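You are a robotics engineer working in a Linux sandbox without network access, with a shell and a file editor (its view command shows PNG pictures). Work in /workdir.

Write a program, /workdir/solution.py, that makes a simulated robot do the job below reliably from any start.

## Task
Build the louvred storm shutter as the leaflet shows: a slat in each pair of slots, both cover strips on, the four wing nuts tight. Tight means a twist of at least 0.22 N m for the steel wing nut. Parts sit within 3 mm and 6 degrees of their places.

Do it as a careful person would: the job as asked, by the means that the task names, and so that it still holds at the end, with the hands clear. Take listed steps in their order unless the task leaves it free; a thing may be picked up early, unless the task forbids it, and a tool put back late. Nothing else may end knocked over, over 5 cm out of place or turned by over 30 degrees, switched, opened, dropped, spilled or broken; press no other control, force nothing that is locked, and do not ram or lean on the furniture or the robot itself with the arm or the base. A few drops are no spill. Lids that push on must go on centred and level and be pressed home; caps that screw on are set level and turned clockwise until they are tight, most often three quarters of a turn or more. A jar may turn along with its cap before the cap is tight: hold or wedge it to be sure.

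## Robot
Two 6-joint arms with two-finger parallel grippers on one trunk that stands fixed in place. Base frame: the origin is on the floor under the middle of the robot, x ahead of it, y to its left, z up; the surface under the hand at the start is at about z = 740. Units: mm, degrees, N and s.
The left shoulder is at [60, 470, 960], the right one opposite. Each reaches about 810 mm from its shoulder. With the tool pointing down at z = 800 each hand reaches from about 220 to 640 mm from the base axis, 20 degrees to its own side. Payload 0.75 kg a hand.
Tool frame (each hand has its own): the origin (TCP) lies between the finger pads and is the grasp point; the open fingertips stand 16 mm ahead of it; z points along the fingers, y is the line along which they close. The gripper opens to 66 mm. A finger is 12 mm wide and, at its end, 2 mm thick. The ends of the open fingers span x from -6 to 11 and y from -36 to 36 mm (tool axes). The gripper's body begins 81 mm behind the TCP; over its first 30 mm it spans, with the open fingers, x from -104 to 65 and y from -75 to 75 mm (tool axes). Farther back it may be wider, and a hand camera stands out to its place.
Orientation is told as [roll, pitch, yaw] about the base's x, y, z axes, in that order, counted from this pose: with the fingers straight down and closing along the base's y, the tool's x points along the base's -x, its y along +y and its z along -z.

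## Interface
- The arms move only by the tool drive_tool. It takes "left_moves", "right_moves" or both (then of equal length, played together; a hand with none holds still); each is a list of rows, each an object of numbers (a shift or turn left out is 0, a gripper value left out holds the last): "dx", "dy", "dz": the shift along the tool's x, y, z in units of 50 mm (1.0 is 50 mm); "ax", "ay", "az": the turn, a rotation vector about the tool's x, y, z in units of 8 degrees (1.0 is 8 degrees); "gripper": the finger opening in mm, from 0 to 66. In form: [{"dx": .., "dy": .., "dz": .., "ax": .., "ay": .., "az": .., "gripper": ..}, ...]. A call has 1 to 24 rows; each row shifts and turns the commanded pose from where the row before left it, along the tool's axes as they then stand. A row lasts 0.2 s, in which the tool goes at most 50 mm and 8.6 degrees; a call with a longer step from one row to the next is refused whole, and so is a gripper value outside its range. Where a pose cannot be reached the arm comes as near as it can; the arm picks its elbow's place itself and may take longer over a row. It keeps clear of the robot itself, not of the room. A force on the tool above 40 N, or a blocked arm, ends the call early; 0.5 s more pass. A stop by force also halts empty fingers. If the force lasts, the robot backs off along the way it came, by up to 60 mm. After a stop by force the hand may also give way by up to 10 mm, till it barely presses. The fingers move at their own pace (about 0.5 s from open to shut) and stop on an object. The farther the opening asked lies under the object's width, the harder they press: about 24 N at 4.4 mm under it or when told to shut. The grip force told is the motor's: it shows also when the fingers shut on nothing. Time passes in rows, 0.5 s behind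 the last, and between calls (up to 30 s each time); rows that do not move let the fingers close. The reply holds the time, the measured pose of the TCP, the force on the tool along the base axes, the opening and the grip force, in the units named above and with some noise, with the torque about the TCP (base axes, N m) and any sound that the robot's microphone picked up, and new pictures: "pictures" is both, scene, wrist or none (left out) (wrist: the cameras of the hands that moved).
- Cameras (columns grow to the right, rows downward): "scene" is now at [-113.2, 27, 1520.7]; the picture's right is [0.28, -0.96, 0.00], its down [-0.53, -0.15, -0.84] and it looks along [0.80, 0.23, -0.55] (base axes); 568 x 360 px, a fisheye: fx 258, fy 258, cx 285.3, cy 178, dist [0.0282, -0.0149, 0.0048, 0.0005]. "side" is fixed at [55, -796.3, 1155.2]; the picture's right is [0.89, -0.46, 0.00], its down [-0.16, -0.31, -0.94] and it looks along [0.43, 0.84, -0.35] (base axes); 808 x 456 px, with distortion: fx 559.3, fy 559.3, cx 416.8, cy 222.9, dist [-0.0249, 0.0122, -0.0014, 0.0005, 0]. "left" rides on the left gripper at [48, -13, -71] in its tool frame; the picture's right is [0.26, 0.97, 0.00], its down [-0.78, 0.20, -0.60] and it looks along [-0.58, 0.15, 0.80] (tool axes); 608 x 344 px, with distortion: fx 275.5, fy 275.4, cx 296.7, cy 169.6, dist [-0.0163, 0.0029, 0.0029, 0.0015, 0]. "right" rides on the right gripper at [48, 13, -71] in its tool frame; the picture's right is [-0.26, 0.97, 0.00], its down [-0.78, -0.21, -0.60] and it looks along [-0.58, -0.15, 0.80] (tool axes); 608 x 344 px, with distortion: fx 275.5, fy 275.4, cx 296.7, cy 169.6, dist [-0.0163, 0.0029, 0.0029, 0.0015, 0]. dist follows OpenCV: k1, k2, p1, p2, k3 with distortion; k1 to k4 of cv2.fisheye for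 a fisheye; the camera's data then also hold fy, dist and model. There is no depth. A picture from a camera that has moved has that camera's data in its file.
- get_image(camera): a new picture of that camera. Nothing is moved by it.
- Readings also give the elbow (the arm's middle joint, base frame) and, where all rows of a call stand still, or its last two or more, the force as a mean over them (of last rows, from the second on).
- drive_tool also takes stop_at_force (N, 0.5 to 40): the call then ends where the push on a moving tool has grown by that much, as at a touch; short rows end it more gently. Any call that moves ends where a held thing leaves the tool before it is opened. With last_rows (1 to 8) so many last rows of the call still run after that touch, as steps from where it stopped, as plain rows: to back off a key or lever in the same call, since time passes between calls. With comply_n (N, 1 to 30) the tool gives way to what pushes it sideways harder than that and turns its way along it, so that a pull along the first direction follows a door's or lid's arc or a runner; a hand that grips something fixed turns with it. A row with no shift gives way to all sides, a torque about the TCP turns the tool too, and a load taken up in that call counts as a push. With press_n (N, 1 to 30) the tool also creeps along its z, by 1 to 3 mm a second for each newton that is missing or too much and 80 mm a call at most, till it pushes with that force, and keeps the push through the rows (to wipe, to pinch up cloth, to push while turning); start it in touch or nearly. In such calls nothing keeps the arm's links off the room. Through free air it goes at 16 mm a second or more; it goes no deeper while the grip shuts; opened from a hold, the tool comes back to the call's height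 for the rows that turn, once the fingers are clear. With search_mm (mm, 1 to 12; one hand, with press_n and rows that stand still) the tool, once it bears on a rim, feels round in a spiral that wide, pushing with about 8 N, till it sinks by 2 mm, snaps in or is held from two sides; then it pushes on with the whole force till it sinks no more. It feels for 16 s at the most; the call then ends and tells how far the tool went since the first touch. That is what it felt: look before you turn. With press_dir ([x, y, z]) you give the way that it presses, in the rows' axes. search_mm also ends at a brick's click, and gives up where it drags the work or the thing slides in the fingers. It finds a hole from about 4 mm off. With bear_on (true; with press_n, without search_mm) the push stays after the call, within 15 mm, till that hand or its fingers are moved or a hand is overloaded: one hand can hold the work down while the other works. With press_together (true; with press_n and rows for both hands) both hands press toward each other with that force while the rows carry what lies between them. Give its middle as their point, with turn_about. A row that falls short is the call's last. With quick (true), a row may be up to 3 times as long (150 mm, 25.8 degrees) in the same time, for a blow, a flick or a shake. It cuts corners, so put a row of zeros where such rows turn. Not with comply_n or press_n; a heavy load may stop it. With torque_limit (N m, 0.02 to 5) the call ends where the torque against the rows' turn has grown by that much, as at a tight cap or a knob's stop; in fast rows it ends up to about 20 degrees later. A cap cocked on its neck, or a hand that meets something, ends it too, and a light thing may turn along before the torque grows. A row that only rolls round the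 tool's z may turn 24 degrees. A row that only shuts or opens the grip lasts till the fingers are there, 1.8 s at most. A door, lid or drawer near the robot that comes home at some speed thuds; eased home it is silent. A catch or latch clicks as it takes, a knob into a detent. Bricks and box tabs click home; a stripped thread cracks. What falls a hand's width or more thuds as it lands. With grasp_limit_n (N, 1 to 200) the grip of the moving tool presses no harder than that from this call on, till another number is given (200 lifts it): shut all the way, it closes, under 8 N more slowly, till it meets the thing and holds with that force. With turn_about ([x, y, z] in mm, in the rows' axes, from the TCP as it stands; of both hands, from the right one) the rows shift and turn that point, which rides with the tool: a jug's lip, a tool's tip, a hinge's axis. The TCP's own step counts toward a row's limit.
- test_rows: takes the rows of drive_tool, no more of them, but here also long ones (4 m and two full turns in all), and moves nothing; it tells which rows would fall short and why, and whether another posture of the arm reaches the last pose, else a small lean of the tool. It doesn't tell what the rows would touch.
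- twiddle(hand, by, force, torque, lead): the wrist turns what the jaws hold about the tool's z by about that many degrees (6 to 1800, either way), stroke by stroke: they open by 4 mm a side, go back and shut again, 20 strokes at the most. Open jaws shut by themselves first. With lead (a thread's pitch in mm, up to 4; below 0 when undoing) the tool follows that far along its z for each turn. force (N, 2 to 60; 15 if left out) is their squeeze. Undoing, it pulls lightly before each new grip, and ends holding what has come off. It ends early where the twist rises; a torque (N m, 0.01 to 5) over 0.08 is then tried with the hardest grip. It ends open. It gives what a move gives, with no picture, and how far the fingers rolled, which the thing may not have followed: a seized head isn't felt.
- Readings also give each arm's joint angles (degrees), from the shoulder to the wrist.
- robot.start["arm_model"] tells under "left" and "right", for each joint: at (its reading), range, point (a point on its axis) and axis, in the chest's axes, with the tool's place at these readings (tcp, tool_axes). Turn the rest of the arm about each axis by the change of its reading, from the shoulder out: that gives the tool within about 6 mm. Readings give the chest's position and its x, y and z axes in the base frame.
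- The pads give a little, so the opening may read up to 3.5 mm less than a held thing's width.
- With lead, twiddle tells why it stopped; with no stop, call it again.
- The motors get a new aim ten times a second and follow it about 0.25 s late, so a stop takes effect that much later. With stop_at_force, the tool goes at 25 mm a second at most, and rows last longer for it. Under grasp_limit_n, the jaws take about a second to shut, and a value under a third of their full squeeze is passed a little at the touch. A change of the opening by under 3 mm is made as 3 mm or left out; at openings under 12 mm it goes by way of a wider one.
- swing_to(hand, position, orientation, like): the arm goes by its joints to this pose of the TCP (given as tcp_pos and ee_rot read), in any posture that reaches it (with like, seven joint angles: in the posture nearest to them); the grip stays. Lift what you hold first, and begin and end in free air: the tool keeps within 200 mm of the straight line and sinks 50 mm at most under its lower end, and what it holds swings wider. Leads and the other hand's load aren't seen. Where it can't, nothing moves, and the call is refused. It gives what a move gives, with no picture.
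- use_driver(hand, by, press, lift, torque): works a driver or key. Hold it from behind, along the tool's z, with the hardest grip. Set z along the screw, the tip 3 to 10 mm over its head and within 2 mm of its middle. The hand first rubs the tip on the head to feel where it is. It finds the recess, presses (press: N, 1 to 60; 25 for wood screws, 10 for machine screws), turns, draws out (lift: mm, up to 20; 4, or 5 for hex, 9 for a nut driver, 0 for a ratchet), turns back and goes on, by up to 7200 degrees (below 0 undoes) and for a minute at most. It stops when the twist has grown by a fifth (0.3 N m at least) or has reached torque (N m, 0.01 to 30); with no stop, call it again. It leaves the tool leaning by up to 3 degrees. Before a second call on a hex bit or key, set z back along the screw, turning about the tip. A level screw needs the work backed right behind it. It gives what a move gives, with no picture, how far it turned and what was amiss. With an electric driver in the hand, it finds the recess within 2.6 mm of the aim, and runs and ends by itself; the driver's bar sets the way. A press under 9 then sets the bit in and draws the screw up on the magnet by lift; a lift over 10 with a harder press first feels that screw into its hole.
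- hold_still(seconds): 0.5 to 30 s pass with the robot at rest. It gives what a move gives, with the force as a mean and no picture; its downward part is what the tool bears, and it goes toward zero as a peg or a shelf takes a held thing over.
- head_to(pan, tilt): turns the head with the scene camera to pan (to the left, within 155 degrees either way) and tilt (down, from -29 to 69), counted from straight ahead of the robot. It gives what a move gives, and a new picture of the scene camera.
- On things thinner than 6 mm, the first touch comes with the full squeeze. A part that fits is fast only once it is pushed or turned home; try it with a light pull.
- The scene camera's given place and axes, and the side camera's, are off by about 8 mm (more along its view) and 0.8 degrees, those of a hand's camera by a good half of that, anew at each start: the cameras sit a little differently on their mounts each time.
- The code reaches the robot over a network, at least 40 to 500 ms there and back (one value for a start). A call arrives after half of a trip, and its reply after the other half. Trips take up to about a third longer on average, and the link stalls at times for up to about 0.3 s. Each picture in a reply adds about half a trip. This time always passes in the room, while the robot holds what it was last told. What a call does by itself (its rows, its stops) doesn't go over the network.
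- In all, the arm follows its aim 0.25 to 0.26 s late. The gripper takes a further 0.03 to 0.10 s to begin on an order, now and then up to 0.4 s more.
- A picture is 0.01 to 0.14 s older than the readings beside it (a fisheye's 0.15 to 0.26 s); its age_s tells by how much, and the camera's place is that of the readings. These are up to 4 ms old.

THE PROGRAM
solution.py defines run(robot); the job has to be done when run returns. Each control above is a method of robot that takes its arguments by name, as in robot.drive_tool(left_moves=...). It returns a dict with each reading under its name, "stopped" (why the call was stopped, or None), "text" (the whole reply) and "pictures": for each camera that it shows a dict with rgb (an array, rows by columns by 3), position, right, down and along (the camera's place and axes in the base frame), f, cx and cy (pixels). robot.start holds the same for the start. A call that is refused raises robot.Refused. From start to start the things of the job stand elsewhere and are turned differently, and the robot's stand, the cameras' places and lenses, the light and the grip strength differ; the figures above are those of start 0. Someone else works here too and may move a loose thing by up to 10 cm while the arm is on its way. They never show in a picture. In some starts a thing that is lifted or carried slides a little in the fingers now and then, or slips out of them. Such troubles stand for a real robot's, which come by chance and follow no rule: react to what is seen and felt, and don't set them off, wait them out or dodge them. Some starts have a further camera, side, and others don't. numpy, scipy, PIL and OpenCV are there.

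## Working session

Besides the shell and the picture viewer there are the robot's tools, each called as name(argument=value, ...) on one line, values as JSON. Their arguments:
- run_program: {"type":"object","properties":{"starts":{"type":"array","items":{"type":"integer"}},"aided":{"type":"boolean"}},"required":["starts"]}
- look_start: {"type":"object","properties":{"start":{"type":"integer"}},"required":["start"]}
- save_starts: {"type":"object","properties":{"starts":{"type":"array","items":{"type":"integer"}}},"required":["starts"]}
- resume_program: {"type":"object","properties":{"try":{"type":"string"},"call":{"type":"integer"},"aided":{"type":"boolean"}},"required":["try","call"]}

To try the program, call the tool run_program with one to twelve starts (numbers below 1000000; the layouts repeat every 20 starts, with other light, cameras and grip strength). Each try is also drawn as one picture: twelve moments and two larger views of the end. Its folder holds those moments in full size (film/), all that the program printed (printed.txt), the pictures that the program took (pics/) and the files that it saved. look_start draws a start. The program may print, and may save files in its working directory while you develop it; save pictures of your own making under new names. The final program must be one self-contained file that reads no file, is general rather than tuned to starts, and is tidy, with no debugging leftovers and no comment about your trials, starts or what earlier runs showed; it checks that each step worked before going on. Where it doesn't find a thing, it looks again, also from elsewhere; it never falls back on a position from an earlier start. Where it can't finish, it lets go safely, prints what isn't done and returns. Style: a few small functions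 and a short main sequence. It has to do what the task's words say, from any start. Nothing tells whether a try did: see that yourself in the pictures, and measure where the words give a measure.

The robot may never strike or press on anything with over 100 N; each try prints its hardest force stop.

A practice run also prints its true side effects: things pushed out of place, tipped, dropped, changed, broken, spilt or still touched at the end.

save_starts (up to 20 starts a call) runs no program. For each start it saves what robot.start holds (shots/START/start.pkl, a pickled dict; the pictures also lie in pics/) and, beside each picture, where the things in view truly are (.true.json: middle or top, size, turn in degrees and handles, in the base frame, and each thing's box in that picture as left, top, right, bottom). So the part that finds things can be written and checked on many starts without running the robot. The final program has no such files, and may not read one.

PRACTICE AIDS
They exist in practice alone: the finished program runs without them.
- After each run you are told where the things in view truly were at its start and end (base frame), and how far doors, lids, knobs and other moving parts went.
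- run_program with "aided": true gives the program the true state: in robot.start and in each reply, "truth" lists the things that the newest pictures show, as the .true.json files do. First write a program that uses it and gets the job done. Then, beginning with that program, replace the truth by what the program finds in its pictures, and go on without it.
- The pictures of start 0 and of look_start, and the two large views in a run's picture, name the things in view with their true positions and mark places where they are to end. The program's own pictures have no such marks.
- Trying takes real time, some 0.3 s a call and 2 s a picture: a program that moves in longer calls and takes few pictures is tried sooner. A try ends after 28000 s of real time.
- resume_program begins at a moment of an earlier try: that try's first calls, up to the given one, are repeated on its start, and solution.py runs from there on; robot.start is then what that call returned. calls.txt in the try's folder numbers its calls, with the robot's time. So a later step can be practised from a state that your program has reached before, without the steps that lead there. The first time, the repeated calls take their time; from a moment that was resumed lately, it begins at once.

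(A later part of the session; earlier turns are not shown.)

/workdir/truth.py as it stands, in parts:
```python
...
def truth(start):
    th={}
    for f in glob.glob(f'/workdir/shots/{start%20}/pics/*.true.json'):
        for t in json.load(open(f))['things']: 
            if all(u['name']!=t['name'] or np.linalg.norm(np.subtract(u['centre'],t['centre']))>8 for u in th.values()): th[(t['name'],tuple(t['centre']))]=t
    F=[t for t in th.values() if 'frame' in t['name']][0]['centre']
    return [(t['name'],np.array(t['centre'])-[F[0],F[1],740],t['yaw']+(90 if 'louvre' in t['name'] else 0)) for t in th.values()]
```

```bash
cd /workdir && cat dev.py drv_all.py drv_res.py build.py ed.py ana.py t46.py; cat t56.py; ls; ls runs 2>/dev/null | tail -5
```

```text
"""Development helpers: joins the source parts, logs, checkpoints."""
import glob, pickle, sys, os, types, numpy as np
np.set_printoptions(suppress=True, linewidth=170, precision=2)
LOG=[None]; CALLS=[0]
def note(*a):
    s=' '.join(str(np.round(x,2)) if isinstance(x,(float,np.ndarray,np.floating)) else str(x) for x in a)
    if LOG[0]: LOG[0].write(f'[{CALLS[0]}] {s}\n'); LOG[0].flush()
    else: print(s)
def load():
    m=types.ModuleType('core'); m.note=note; m.sketch=sketch; sys.modules['core']=m
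    for f in sorted(glob.glob('/workdir/src/*.py')): exec(compile(open(f).read(),f,'exec'),m.__dict__)
    m.View.__getstate__=lambda v:{'lens':v.lens,'pose':v.pose}
    def vcopy(v):
        w=object.__new__(m.View); w.__dict__.update(v.__dict__); return w
    m.View.__copy__=vcopy
    m.View.__setstate__=lambda v,d:v.__init__(d['lens'],d['pose'])
    m.Kind.__getstate__=lambda k:{'name':k.name}
    return m
class Spy:
    def __init__(s,robot,calls=0):
        s._r=robot; s.start=robot.start; s.Refused=robot.Refused; CALLS[0]=calls; LOG[0]=open('log.txt','w'); s.last=robot.start
    def __getattr__(s,n):
        def f(**k):
            CALLS[0]+=1; r=getattr(s._r,n)(**k)
            if 'left_tcp_pos' in r: s.last=r
            if r.get('stopped'): note('STOP',n,r['stopped'])
            if 'sound' in r or 'heard' in r: note('SOUND',r.get('sound'),r.get('heard'))
            return r
        return f
    def __getstate__(s): return {}
    def __setstate__(s,d): pass
def save(name,obj):
    BENCH[0]=obj
    pickle.dump((CALLS[0],obj),open(name+'.pkl','wb')); note('checkpoint',name,CALLS[0])
def restore(path): return pickle.load(open(path,'rb'))
SK=[0]; BENCH=[None]
def sketch(view,items,zoom=2):
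    import cv2,core
    im=cv2.resize(view.lens['rgb'][...,::-1],None,fx=zoom,fy=zoom,interpolation=cv2.INTER_CUBIC)
    for m,P in items:
        seen,pts,_=m.visible(view,P)
        for u in view.project(core.apply(P,pts[seen])): cv2.circle(im,tuple(((u+.5)*zoom).astype(int)),1,(0,0,255),-1)
    SK[0]+=1; cv2.imwrite(f'sk{CALLS[0]:04d}_{SK[0]}.jpg',im)
    if BENCH[0]: pickle.dump((view.lens,view.pose,[P for m,P in items],BENCH[0]),open(f'sk{CALLS[0]:04d}_{SK[0]}.pkl','wb'))
def relink(b,robot=None):
    import core
    K={k.name:k for k in vars(core).values() if isinstance(k,core.Kind)}
    for a in b.arms:
        a.robot=robot
        if hasattr(a,'bias'): a.command=a.command-a.bias; del a.bias
    for p in b.loose+b.built+[a.load for a in b.arms if a.load]: p.kind=K[p.kind.name]
    return b
def resume(robot,name):
    t=robot.start['time']
    for f in sorted(glob.glob(f'/workdir/runs/*/{name}.pkl'),reverse=True):
        n,b=restore(f)
        if any(abs(a.reply['time']-t)<4 and np.allclose(a.reply['left_tcp_pos'],robot.start['left_tcp_pos'],atol=5) for a in b.arms):
            for a in b.arms:
                if not hasattr(a,'lens'):
                    import core; from t20 import pic; a.lens=core.View(pic(sorted(glob.glob(os.path.dirname(f)+f'/pics/*{a.name}.png'))[0]),None)
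            robot=Spy(robot,n); BENCH[0]=b; note('resumed',f); return robot,relink(b,robot),os.path.dirname(f)
    raise SystemExit(f"no checkpoint {t} {robot.start['left_tcp_pos']} {robot.start['right_tcp_pos']}")
def trace():
    import core
    out=open('trace.txt','w'); send=core.Arm.send
    def f(a,commands,gripper=None,**o):
        goal=commands[-1]+core.sag(commands[-1]); r=send(a,commands,gripper,**o); p=a.pose
        out.write(f"[{CALLS[0]}] {a.name[0]} n{len(commands)} g{gripper} q{np.round(a.q,2)} e{np.round(a.q-goal,2)} p{np.round(p[:3,3],1)} low{a.points(p)[:,2].min():.0f} F{a.force} M{a.reply[a.name+'_moment']} o{a.opening}\n".replace('  ',' ').replace('  ',' ')); out.flush(); return r
    core.Arm.send=f

def _lens_state(v):
    return {k:x for k,x in v.__dict__.items() if k not in ('rgb',)}
import sys,pickle,traceback; sys.path.insert(0,'/workdir')
import dev; from dev import note,sketch
c=dev.load(); from core import *
def run(robot):
    robot=dev.Spy(robot,0); dev.trace(); p0=c.persist; s0=c.Bench.survey; n=[0,0]
    def persist(b,f,p):
        ok=p0(b,f,p); dev.save(f'step{n[0]}',b); n[0]+=1; return ok
    def survey(b):
        dev.BENCH[0]=b; dev.save(f'presurvey{n[1]}',b); s0(b); note('found',[sum(p.kind is k for p in b.loose) for k in (SLAT,STRIP,NUT)]); dev.save(f'survey{n[1]}',b); n[1]+=1
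    c.persist=persist; c.Bench.survey=survey
    try: c.run(robot)
    except Exception: note(traceback.format_exc()); print('EXCEPTION')
import sys,pickle,traceback; sys.path.insert(0,'/workdir')
import dev; from dev import note,sketch
c=dev.load(); from core import *
NAME='step9'; ONLY=2
def run(robot):
    robot,b,folder=dev.resume(robot,NAME); dev.trace(); s0=c.Bench.survey; n=[0,0]
    def survey(b):
        dev.save(f'rpresurvey{n[1]}',b); s0(b); note('found',[(p.kind.name,p.pose[:3,3].round()) for p in b.loose]); dev.save(f'rsurvey{n[1]}',b); n[1]+=1
    c.Bench.survey=survey
    try:
        for step,place in [(fit_nut,s) for s in STUDS[:ONLY]]:
            print(place,persist(b,step,place)); dev.save(f'rstep{n[0]}',b); n[0]+=1
        withdraw(b)
    except Exception: note(traceback.format_exc()); print('EXCEPTION')
"""Joins src/*.py into one file without the development lines."""
import ast,glob,re,sys
text=''.join(open(f).read() for f in sorted(glob.glob('/workdir/src/*.py')))
tree=ast.parse(text); drop=set()
for n in ast.walk(tree):
    if isinstance(n,ast.Expr) and isinstance(n.value,ast.Call) and getattr(n.value.func,'id','') in('note','sketch'):
        drop|=set(range(n.lineno,n.end_lineno+1))
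lines=[l for i,l in enumerate(text.split('\n'),1) if i not in drop]
text='\n'.join(lines)
text=re.sub(r'^( +)(ok|o) = ',r'\1',text,flags=re.M)
text=text.replace('except Failed as trouble:\n            if not tries_left','except Failed:\n            if not tries_left')
text=open('/workdir/head.txt').read()+text
ast.parse(text)
open(sys.argv[1],'w').write(text); print(len(text.split('\n')),'lines')
def sub(f,a,b):
    s=open(f).read(); assert s.count(a)==1,(f,a,s.count(a)); open(f,'w').write(s.replace(a,b))
def cut(f,a,b,new):
    s=open(f).read(); i=s.index(a); j=s.index(b,i+1) if b else len(s); open(f,'w').write(s[:i]+new+s[j:])
A,B,C,D,E,F,G,H,Zm=('src/'+n+'.py' for n in 'a_base b_parts c_vision d_arm e_calib f_bench g_handling h_steps z_main'.split())
# offline helpers: views of a finished run in the calibrated world
import dev,pickle,glob,re,os,sys; c=dev.load(); from core import *
from t20 import pic
import numpy as np
def bench_at(run,name):
    n,b=dev.restore(f'{run}/{name}.pkl'); return dev.relink(b)
def nominal(run,arm):
    st=int(run.split('start')[-1])%20
    class R: start=pickle.load(open(f'shots/{st}/start.pkl','rb'))
    return Arm(R,arm.name).mount
def view_of(run,b,f):
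    arm=b.left if 'left' in f else b.right; p=pic(f if '/' in f else f'{run}/pics/{f}')
    q=inverse(inv(arm.shoulder)@told_pose(p)@inv(nominal(run,arm)))
    return View(p,arm.pose_at(q)@arm.mount)
def q_at(run,call,side):
    q=None
    for l in open(f'{run}/trace.txt'):
        m=re.match(r'\[(\d+)\] (.) .*? q\[(.*?)\]',l)
        if int(m[1])<=call and m[2]==side: q=np.array(m[3].split(),float)
    return q
def pics_by_call(run):
    calls=[int(l.split()[0]) for l in open(f'{run}/calls.txt') if 'get_image' in l]
    files=sorted([f for f in glob.glob(f'{run}/pics/*.png') if ('left' in f or 'right' in f) and not os.path.basename(f).startswith('000')],key=lambda f:int(os.path.basename(f).split('_')[0]))
    return dict(zip(calls[::-1],files[::-1]))
def shots(run,pattern='*'):
    out=[]
    for f in sorted(glob.glob(f'{run}/sk{pattern}.pkl')):
        lens,pose,P,b=pickle.load(open(f,'rb')); out.append((f.split('/')[-1][:-4],masked(View(lens,pose),b),P,dev.relink(b)))
    return out
def viewer(v,b): return min(b.arms,key=lambda a:norm((a.pose@a.mount-v.pose)[:3,3]))
def masked(v,b):
    a=viewer(v,b); v.all_black=v.covered.copy()
    v.covered&=cv2.dilate(v.outline([(a.pose,finger_boxes(a.opening)),*a.other.shape()]),np.ones((17,17))); return v
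from ana import *
from truth import truth
import time
def sweep_views(run,b,upto):
    pc=pics_by_call(run); calls=[k for k in sorted(pc) if k<=upto][-18:]
    vs=[]
    for k in calls:
        v=view_of(run,b,pc[k]); arm=b.left if 'left' in pc[k] else b.right
        v.covered&=cv2.dilate(v.outline([(v.pose@inv(arm.mount),finger_boxes(66))]),np.ones((17,17))); vs.append(v)
    return vs
if __name__=='__main__':
  for st in map(int,sys.argv[1:]):
    run=f'runs/024_start{st}'; n,b=dev.restore(f'{run}/surveyed.pkl'); dev.relink(b)
    vs=sweep_views(run,b,n); b.loose=[p for p in b.loose if p.kind is not NUT]; t=time.time()
    parts=b.detect(vs,NUT); T=[p for n_,p,y in truth(st) if 'nut' in n_]
    print(st,len(T),[round(min(norm(p.pose[:2,3]-x[:2]) for x in T),1) for p in parts],f'{time.time()-t:.0f}s',flush=True)
import numpy as np; np.set_printoptions(suppress=True,precision=2,linewidth=170)
R=np.r_[np.load('/tmp/cand034.npy'),np.load('/tmp/cand035.npy')]
for ki,name in enumerate(('slat','strip','nut')):
    r=R[R[:,1]==ki]; best={}
    for x in r[r[:,6]<6]:
        k=(x[0],x[8])
        if k not in best or x[2]*x[4]>best[k][2]*best[k][4]: best[k]=x
    t=np.array(list(best.values())); f=r[r[:,6]>15]
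    print(name,'true',len(t),'of',24*(8,2,4)[ki])
    for j,n in ((2,'score'),(3,'hits'),(4,'share'),(5,'overall')): print('  ',n,'true low',np.sort(t[:,j])[:8],'false high',np.sort(f[:,j])[::-1][:8])
    print('   worst true\n',t[np.argsort(t[:,2]*t[:,4]**2)[:4]]); print('   best false\n',f[np.argsort(-f[:,2]*f[:,4]**2)[:4]])
__pycache__
ana.py
build.py
crop.py
cropsk.py
dev.py
drv_all.py
drv_res.py
ed.py
edit1.py
final.py
fits.pkl
head.txt
lib0.py
lint.py
ls_starts.py
mont.py
nl.py
nutholds.pkl
nutholds2.pkl
o1.txt
o2.txt
pics
runs
shots
sol_full.py
solution.py
src
src_v0
src_v1
src_v2
src_v3
src_v4
src_v5
start0
sws.py
t1.py
t10.py
t11.py
t12.py
t13.py
t14.py
t15.py
t16.py
t17.py
t18.py
t19.py
t2.py
t20.py
t21.py
t22.py
t23.py
t24.py
t25.py
t26.py
t27.py
t28.py
t29.py
t3.py
t30.py
t31.py
t32.py
t33.py
t34.py
t35.py
t36.py
t37.py
t38.py
t39.py
t4.py
t40.py
t41.py
t42.py
t43.py
t44.py
t45.py
t46.py
t47.py
t48.py
t49.py
t5.py
t50.py
t51.py
t52.py
t53.py
t54.py
t55.py
t56.py
t57.py
t6.py
t7.py
t8.py
t9.py
tr.py
truth.py
tws.py
v
vis0.py
035_start57
035_start58
035_start59
036_start46
037_start59
```

```bash
cd /workdir && for r in runs/034_* runs/035_*; do echo "== $r $(tail -1 $r/calls.txt | cut -c1-40)"; grep -h -E "FAILED|DROP|found" $r/log.txt | cut -c1-150 | head -12; tail -2 $r/printed.txt | cut -c1-200; done; cat t55.py truth.py
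```

```text
== runs/034_start20 3334 5710.4 s drive_tool
[165] found [8, 2, 4]
[752] DROP cover strip right [ -22.42 -251.88  117.31]
[752] FAILED fit_strip 108 the cover strip has slipped out of the fingers
[816] found [0, 2, 4]
[921] DROP cover strip right [ -36.74 -320.06   85.66]
[921] FAILED fit_strip -108 the cover strip has slipped out of the fingers
[986] found [0, 1, 4]
[1210] FAILED fit_nut (108, 120) the wing nut does not catch its thread
[1284] FAILED fit_nut (108, 120) the left arm is stopped: stopped in row 20 (left hand): the arm was blocked; the commanded pose is now the measured o
[1349] found [0, 0, 3]
[2236] FAILED fit_nut (-108, 120) the wing nut does not get tight
[2299] found [0, 0, 1]
The shutter is built.
== runs/034_start22 2537 4297.4 s drive_tool
[166] found [8, 2, 4]
[1681] FAILED fit_nut (108, -120) the right arm is stopped: stopped in row 1 (right hand): the force on the tool passed its limit at 41 N (the reading
[1745] found [0, 0, 2]
[2086] FAILED fit_nut (108, -120) the wing nut does not get tight
[2150] found [0, 0, 2]
[2213] FAILED fit_nut (108, -120) the right arm is stopped: stopped in row 1 (right hand): the force on the tool passed its limit at 42 N (the reading
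[2277] found [0, 0, 2]
[2534] FAILED fit_nut (108, -120) the right arm finds no free way
[2535] FAILED fit_nut (108, -120) the right arm finds no free way
[2536] FAILED fit_nut (108, -120) the right arm finds no free way
Stopped, because the right arm finds no free way. Not done: wing nut 2, wing nut 3, wing nut 4.
The right hand is not clear: the right arm finds no free way.
== runs/034_start26 1986 3970.6 s drive_tool
[164] found [8, 2, 4]
[1330] FAILED fit_nut (108, -120) the right arm is stopped: stopped in row 12 (right hand): the arm was blocked; the commanded pose is now the measure
[1394] found [0, 0, 2]
[1622] FAILED fit_nut (-108, -120) the fingers miss the wing nut
[1687] found [0, 0, 1]
[1699] FAILED fit_nut (-108, -120) the fingers miss the wing nut
[1763] found [0, 0, 0]
[1763] FAILED fit_nut (-108, -120) no wing nut is within reach
[1825] found [0, 0, 1]
[1825] FAILED fit_nut (-108, -120) no wing nut is within reach
[1887] found [0, 0, 1]
[1904] FAILED fit_nut (-108, -120) the fingers miss the wing nut
Stopped, because the fingers miss the wing nut. Not done: wing nut 4.
== runs/034_start27 1759 3306.7 s drive_tool
[163] found [8, 2, 4]
The shutter is built.
== runs/034_start32 1253 2046.6 s drive_tool
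[165] found [8, 2, 4]
[1250] FAILED fit_nut (108, 120) the left arm finds no free way
[1251] FAILED fit_nut (108, 120) the left arm finds no free way
[1252] FAILED fit_nut (108, 120) the left arm finds no free way
[1253] FAILED fit_nut (108, 120) the left arm finds no free way
[1253] FAILED fit_nut (108, 120) the left arm finds no free way
[1253] FAILED fit_nut (108, 120) the left arm finds no free way
Stopped, because the left arm finds no free way. Not done: wing nut 1, wing nut 2, wing nut 3, wing nut 4.
The left hand is not clear: the left arm finds no free way.
== runs/034_start33 1923 3524.4 s drive_tool
[165] found [8, 2, 4]
[1201] FAILED fit_nut (108, -120) the right arm is stopped: stopped in row 14 (right hand): the arm was blocked; the commanded pose is now the measure
[1265] found [0, 0, 2]
[1336] FAILED fit_nut (-108, 120) the left arm is stopped: it cannot go on
[1400] found [0, 0, 2]
[1546] FAILED fit_nut (-108, -120) the fingers miss the wing nut
[1611] found [0, 0, 1]
[1625] FAILED fit_nut (-108, -120) the fingers miss the wing nut
[1689] found [0, 0, 1]
[1700] FAILED fit_nut (-108, -120) the fingers miss the wing nut
[1764] found [0, 0, 1]
[1773] FAILED fit_nut (-108, -120) the fingers miss the wing nut
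Stopped, because the fingers miss the wing nut. Not done: wing nut 4.
== runs/034_start34 2539 4481.0 s drive_tool
[163] found [8, 2, 4]
[1094] FAILED fit_nut (108, 120) the left arm is stopped: stopped in row 1 (left hand): the force on the tool passed its limit at 40 N (the readings a
[1158] found [0, 0, 2]
[1214] FAILED fit_nut (108, 120) the left arm is stopped: stopped in row 1 (left hand): the force on the tool passed its limit at 40 N (the readings a
[1278] found [0, 0, 3]
[1352] DROP wing nut right [ -60.29 -470.99   99.82]
[1352] FAILED fit_nut (108, -120) the wing nut has slipped out of the fingers
[1417] found [0, 0, 2]
[1468] DROP wing nut right [-22.35 -64.63 187.59]
[1468] FAILED fit_nut (108, -120) the wing nut has slipped out of the fingers
[1531] found [0, 0, 1]
[1531] FAILED fit_nut (108, -120) no wing nut is within reach
Stopped, because no wing nut is within reach. Not done: wing nut 3, wing nut 4.
== runs/034_start35 1983 4063.1 s drive_tool
[164] found [7, 2, 4]
[381] FAILED fit_slat 54 the slat does not enter its slots
[694] FAILED fit_slat -126 no slat is within reach
[756] found [1, 2, 4]
[1138] FAILED fit_nut (108, 120) the left arm is stopped: stopped in row 16 (left hand): the arm was blocked; the commanded pose is now the measured o
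[1139] FAILED fit_nut (108, 120) the left arm is stopped: it cannot go on
[1202] found [0, 0, 3]
[1754] FAILED fit_nut (-108, -120) the right arm is stopped: stopped in row 8 (right hand): the arm was blocked; the commanded pose is now the measure
[1818] found [0, 0, 0]
The shutter is built.
== runs/034_start36 1960 3653.6 s drive_tool
[162] found [8, 2, 4]
[1087] FAILED fit_nut (108, 120) the wing nut does not catch its thread
[1348] FAILED fit_nut (108, -120) the right arm is stopped: stopped in row 11 (right hand): the arm was blocked; the commanded pose is now the measure
[1349] FAILED fit_nut (108, -120) the right arm is stopped: it cannot go on
[1412] found [0, 0, 2]
[1444] FAILED fit_nut (108, -120) the right arm is stopped: stopped in row 11 (right hand): the arm was blocked; the commanded pose is now the measure
[1508] found [0, 0, 2]
The shutter is built.
== runs/034_start37 1404 2926.9 s drive_tool
[163] found [8, 2, 4]
[825] FAILED fit_nut (108, 120) the wing nut is no longer where it was
[888] found [0, 0, 4]
[1379] FAILED fit_nut (-108, 120) the left arm is stopped: stopped in row 12 (left hand): the force on the tool passed its limit at 40 N (the readings
[1396] FAILED fit_nut (-108, 120) there is no place to lay the wing nut for another grip
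[1396] FAILED fit_nut (-108, 120) there is no place to lay the wing nut for another grip
[1396] FAILED fit_nut (-108, 120) there is no place to lay the wing nut for another grip
[1396] FAILED fit_nut (-108, 120) there is no place to lay the wing nut for another grip
[1396] FAILED fit_nut (-108, 120) there is no place to lay the wing nut for another grip
Stopped, because there is no place to lay the wing nut for another grip. Not done: wing nut 3, wing nut 4.
== runs/034_start38 1448 2544.3 s drive_tool
[163] found [8, 2, 4]
[962] FAILED fit_nut (108, 120) the left arm is stopped: stopped in row 22 (left hand): the arm was blocked; the commanded pose is now the measured on
[1025] found [0, 0, 3]
[1252] FAILED fit_nut (108, -120) the wing nut is not on its stud
[1314] found [0, 0, 3]
[1416] FAILED fit_nut (108, -120) the wing nut does not catch its thread
[1440] FAILED fit_nut (108, -120) there is no place to lay the wing nut for another grip
[1440] FAILED fit_nut (108, -120) there is no place to lay the wing nut for another grip
[1440] FAILED fit_nut (108, -120) there is no place to lay the wing nut for another grip
[1440] FAILED fit_nut (108, -120) there is no place to lay the wing nut for another grip
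Stopped, because there is no place to lay the wing nut for another grip. Not done: wing nut 2, wing nut 3, wing nut 4.
== runs/034_start39 1361 2352.8 s drive_tool
[173] found [8, 2, 4]
[297] FAILED fit_slat 90 the slat does not enter its slots
[658] FAILED fit_slat -54 the slat does not enter its slots
[1026] FAILED fit_strip -108 the cover strip does not go onto its studs
[1107] FAILED fit_strip -108 the cover strip does not sit in its place
[1171] found [0, 0, 4]
[1171] FAILED fit_strip -108 no cover strip is within reach
[1234] found [0, 0, 4]
[1234] FAILED fit_strip -108 no cover strip is within reach
[1297] found [0, 0, 4]
[1297] FAILED fit_strip -108 no cover strip is within reach
[1360] found [0, 0, 4]
Stopped, because no cover strip is within reach. Not done: cover strip 2, wing nut 1, wing nut 2, wing nut 3, wing nut 4.
== runs/035_start40 3448 5547.8 s drive_tool
[164] found [8, 2, 4]
[320] FAILED fit_slat 54 the slat does not enter its slots
[1659] FAILED fit_nut (108, -120) the wing nut does not show on its stud
[1721] found [0, 0, 2]
[1795] FAILED fit_nut (108, -120) the right arm is stopped: stopped in row 1 (right hand): the force on the tool passed its limit at 40 N (the reading
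[1852] FAILED fit_nut (108, -120) the right arm is stopped: stopped in row 1 (right hand): the force on the tool passed its limit at 41 N (the reading
[1986] FAILED fit_nut (108, -120) the wing nut is not to be seen in the hand
[1992] FAILED fit_nut (-108, 120) there is no place to lay the wing nut for another grip
[2056] found [0, 0, 2]
[2065] FAILED fit_nut (-108, 120) the fingers miss the wing nut
[2129] found [0, 0, 2]
[2318] FAILED fit_nut (-108, 120) the wing nut does not catch its thread
A try has failed: no wing nut is within reach.
Stopped, because a wing nut cannot be fitted. Not done: the wing nut at (108, -120), the wing nut at (-108, 120), the wing nut at (-108, -120)
== runs/035_start41 1629 2948.7 s drive_tool
[164] found [8, 2, 4]
[264] FAILED fit_slat 90 the slat does not enter its slots
A try has failed: the slat does not enter its slots.
The shutter is built.
== runs/035_start42 2642 4157.6 s drive_tool
[166] found [8, 2, 4]
[1841] FAILED fit_nut (108, 120) the wing nut does not get tight
[1904] found [0, 0, 3]
A try has failed: the wing nut does not get tight.
The shutter is built.
== runs/035_start43 1980 3661.0 s drive_tool
[163] found [8, 2, 4]
[490] FAILED fit_slat -18 the slat does not enter its slots
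[582] FAILED fit_slat -18 the slat does not enter its slots
A try has failed: the slat does not enter its slots.
The shutter is built.
== runs/035_start45 1834 3433.2 s drive_tool
[163] found [8, 2, 4]
[447] FAILED fit_slat 18 the slat does not enter its slots
A try has failed: the slat does not enter its slots.
The shutter is built.
== runs/035_start46 2335 4832.3 s drive_tool
[164] found [8, 2, 4]
[1380] FAILED fit_nut (108, -120) the right arm is stopped: stopped in row 12 (right hand): the arm was blocked; the commanded pose is now the measure
[1444] found [0, 0, 2]
[1581] FAILED fit_nut (-108, 120) the left arm is stopped: stopped in row 5 (left hand): the force on the tool passed its limit at 42 N (the readings 
[1645] found [0, 0, 1]
[1662] FAILED fit_nut (-108, 120) the wing nut does not show on its stud
[1724] found [0, 0, 1]
[1728] FAILED fit_nut (-108, 120) no wing nut is within reach
[1791] found [0, 0, 1]
[1960] FAILED fit_nut (-108, -120) no wing nut is within reach
[2024] found [0, 0, 0]
[2024] FAILED fit_nut (-108, -120) no wing nut is within reach
A try has failed: no wing nut is within reach.
Stopped, because a wing nut cannot be fitted. Not done: the wing nut at (-108, -120)
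== runs/035_start52 2057 3477.2 s drive_tool
[163] found [8, 2, 4]
[1363] FAILED fit_nut (108, 120) the wing nut does not get tight
[1426] found [0, 0, 3]
[1580] FAILED fit_nut (108, -120) the right arm is stopped: stopped in row 7 (right hand): the arm was blocked; the commanded pose is now the measured
[1644] found [0, 0, 2]
A try has failed: the right arm is stopped: stopped in row 7 (right hand): the arm was blocked; the commanded pose is now the measured one.
The shutter is built.
== runs/035_start53 1113 1987.6 s drive_tool
[165] found [8, 2, 4]
[608] DROP slat left [-88.39 350.66 165.68]
[608] FAILED fit_slat -90 the slat has slipped out of the fingers
[670] found [1, 2, 4]
[740] FAILED fit_slat -126 no slat is within reach
[802] found [0, 2, 4]
[802] FAILED fit_slat -126 no slat is within reach
[864] found [0, 2, 4]
[864] FAILED fit_slat -126 no slat is within reach
[926] found [0, 2, 4]
[926] FAILED fit_slat -126 no slat is within reach
[926] FAILED fit_slat -126 no slat is within reach
A try has failed: no slat is within reach.
Stopped, because a slat cannot be fitted. Not done: the slat at -126, the cover strip at 108, the cover strip at -108, the wing nut at (108, 120), the wing nut at (108, -120), the wing nut at (-108, 1
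== runs/035_start54 1785 2927.1 s drive_tool
[164] found [8, 2, 4]
[291] FAILED fit_slat 90 the slat does not enter its slots
[323] FAILED fit_slat 90 the slat does not enter its slots
[409] FAILED fit_slat 90 the slat does not enter its slots
[494] FAILED fit_slat 90 the slat does not enter its slots
[558] FAILED fit_slat 54 the slat does not enter its slots
[581] FAILED fit_slat 54 the slat does not enter its slots
[600] FAILED fit_slat 54 the slat does not enter its slots
[1209] DROP cover strip left [ 81.07  56.36 123.35]
[1209] FAILED fit_strip 108 the cover strip has slipped out of the fingers
[1272] found [0, 1, 4]
[1413] FAILED fit_strip -108 no cover strip is within reach
A try has failed: no cover strip is within reach.
Stopped, because a cover strip cannot be fitted. Not done: the cover strip at -108, the wing nut at (108, 120), the wing nut at (108, -120), the wing nut at (-108, 120), the wing nut at (-108, -120)
== runs/035_start57 1973 3661.2 s drive_tool
[165] found [8, 2, 4]
[486] DROP slat left [  4.32 366.42  80.08]
[486] FAILED fit_slat -54 the slat has slipped out of the fingers
[550] found [3, 2, 4]
[855] DROP cover strip right [  31.69 -267.42  121.18]
[855] FAILED fit_strip -108 the cover strip has slipped out of the fingers
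[918] found [0, 1, 4]
A try has failed: the cover strip has slipped out of the fingers.
The shutter is built.
== runs/035_start58 1602 3836.0 s drive_tool
[162] found [8, 2, 4]
The shutter is built.
== runs/035_start59 2763 4834.8 s drive_tool
[164] found [8, 2, 3]
[2017] FAILED fit_nut (108, -120) the right arm is stopped: stopped in row 1 (right hand): the force on the tool passed its limit at 41 N (the reading
[2082] found [0, 0, 1]
[2454] FAILED fit_nut (-108, -120) no wing nut is within reach
[2519] found [0, 0, 1]
[2519] FAILED fit_nut (-108, -120) no wing nut is within reach
[2583] found [0, 0, 1]
A try has failed: no wing nut is within reach.
The shutter is built.
from t46 import *
rows=[]
for run in sorted(glob.glob(f'runs/{sys.argv[1]}_*')):
    st=int(run.split('start')[1]); b=bench_at(run,'presurvey0'); call=int(re.search(r'checkpoint survey0 (\d+)',open(run+'/log.txt').read())[1])
    vs=sweep_views(run,b,call); b.loose=[]; T=truth(st); sure=bench_at(run,'survey0').loose
    low, high, step = np.array([max(b.left.base[0, 3] + 100, -290), -650]), (400, 630), 2
    for ki,(kind,key) in enumerate(((SLAT,'louvre'),(STRIP,'strip'),(NUT,'nut'))):
        col=[colour_of(kind,v) for v in vs]; rest,h=kind.rests[0]
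        peaks=best_places(mosaic(vs,col,low,high,h,step),stencil(kind,rest,step),range(-90,90,15 if kind is NUT else 2))
        pk=[(s,shift(*(low+step*c))@turn(y*Z)@rest) for s,c,y in peaks if s>0.1]
        for s,P in [p for p in pk if gap(p[1][None,:3,3],b.things()+[b.left.leaflet])>5][:25]:
            near=sorted(vs,key=lambda v:(not v.shows(P[:3,3]),norm(v.pose[:3,3]-P[:3,3])))[:4]
            try: f=kind.fit(near,P,(9,9,0,0,0,8),(5,3,2.5,2),b.things(),about=inv(rest))
            except ValueError: continue
            d,y,k=min((norm(f.pose[:2,3]-p[:2]),abs(wrap(heading(f.pose[:2,0])-y,180)),k) for k,(n,p,y) in enumerate(T) if key in n)
            rows.append((st,ki,s,f.hits,f.share,f.overall,d,y,k,*f.pose[:2,3]))
        b.loose+=[p for p in sure if p.kind is kind]
np.save(f'/tmp/cand{sys.argv[1]}.npy',np.array(rows))
import json,glob,numpy as np
def truth(start):
    th={}
    for f in glob.glob(f'/workdir/shots/{start%20}/pics/*.true.json'):
        for t in json.load(open(f))['things']: 
            if all(u['name']!=t['name'] or np.linalg.norm(np.subtract(u['centre'],t['centre']))>8 for u in th.values()): th[(t['name'],tuple(t['centre']))]=t
    F=[t for t in th.values() if 'frame' in t['name']][0]['centre']
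    return [(t['name'],np.array(t['centre'])-[F[0],F[1],740],t['yaw']+(90 if 'louvre' in t['name'] else 0)) for t in th.values()]
```

```bash
cd /workdir && cp -r src src_v6 && export OMP_NUM_THREADS=1 OPENBLAS_NUM_THREADS=1 && grep -c "laid" runs/035_*/log.txt | tr '\n' ' '; grep -c "meet" runs/035_*/log.txt | tr '\n' ' '; cat > t58.py <<'E'
from truth import *
import cv2
im=np.full((4*230,5*330,3),255,np.uint8)
names=set()
for st in range(20):
    ox,oy=(st%5)*330+165,(st//5)*230+115
    for n,p,y in truth(st):
        names.add(n.rstrip('0123456789 _'))
        L,W,c={'louvre':(198,7,(120,120,120)),'strip':(368,36,(0,180,200)),'nut':(38,14,(255,0,0)),'frame':(252,368,(150,150,0))}.get(next((k for k in('strip','nut','frame','louvre') if k in n),''),(30,30,(0,0,255)))
        R=np.array([[np.cos(np.radians(y)),-np.sin(np.radians(y))],[np.sin(np.radians(y)),np.cos(np.radians(y))]])
        if 'frame' in n: R=np.eye(2)
        q=np.array([[1,1],[1,-1],[-1,-1],[-1,1]])*[L/2,W/2]@R.T+p[:2]
        cv2.polylines(im,[np.int32(np.c_[ox-q[:,1]/4,oy-q[:,0]/4])],True,c,1)
    cv2.putText(im,str(st),(ox-160,oy-95),0,.5,(0,0,0))
print(names); cv2.imwrite('v/a.png',im)
E
python t58.py
```

```text
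runs/035_start40/log.txt:6 runs/035_start41/log.txt:3 runs/035_start42/log.txt:1 runs/035_start43/log.txt:3 runs/035_start45/log.txt:1 runs/035_start46/log.txt:1 runs/035_start52/log.txt:1 runs/035_start53/log.txt:0 runs/035_start54/log.txt:2 runs/035_start57/log.txt:5 runs/035_start58/log.txt:1 runs/035_start59/log.txt:3 runs/035_start40/log.txt:6 runs/035_start41/log.txt:5 runs/035_start42/log.txt:8 runs/035_start43/log.txt:11 runs/035_start45/log.txt:8 runs/035_start46/log.txt:8 runs/035_start52/log.txt:8 runs/035_start53/log.txt:8 runs/035_start54/log.txt:15 runs/035_start57/log.txt:5 runs/035_start58/log.txt:8 runs/035_start59/log.txt:7 {'wooden slat holder', 'teal shutter frame', 'yellow cover strip', 'white louvre slat', 'steel wing nut'}
```

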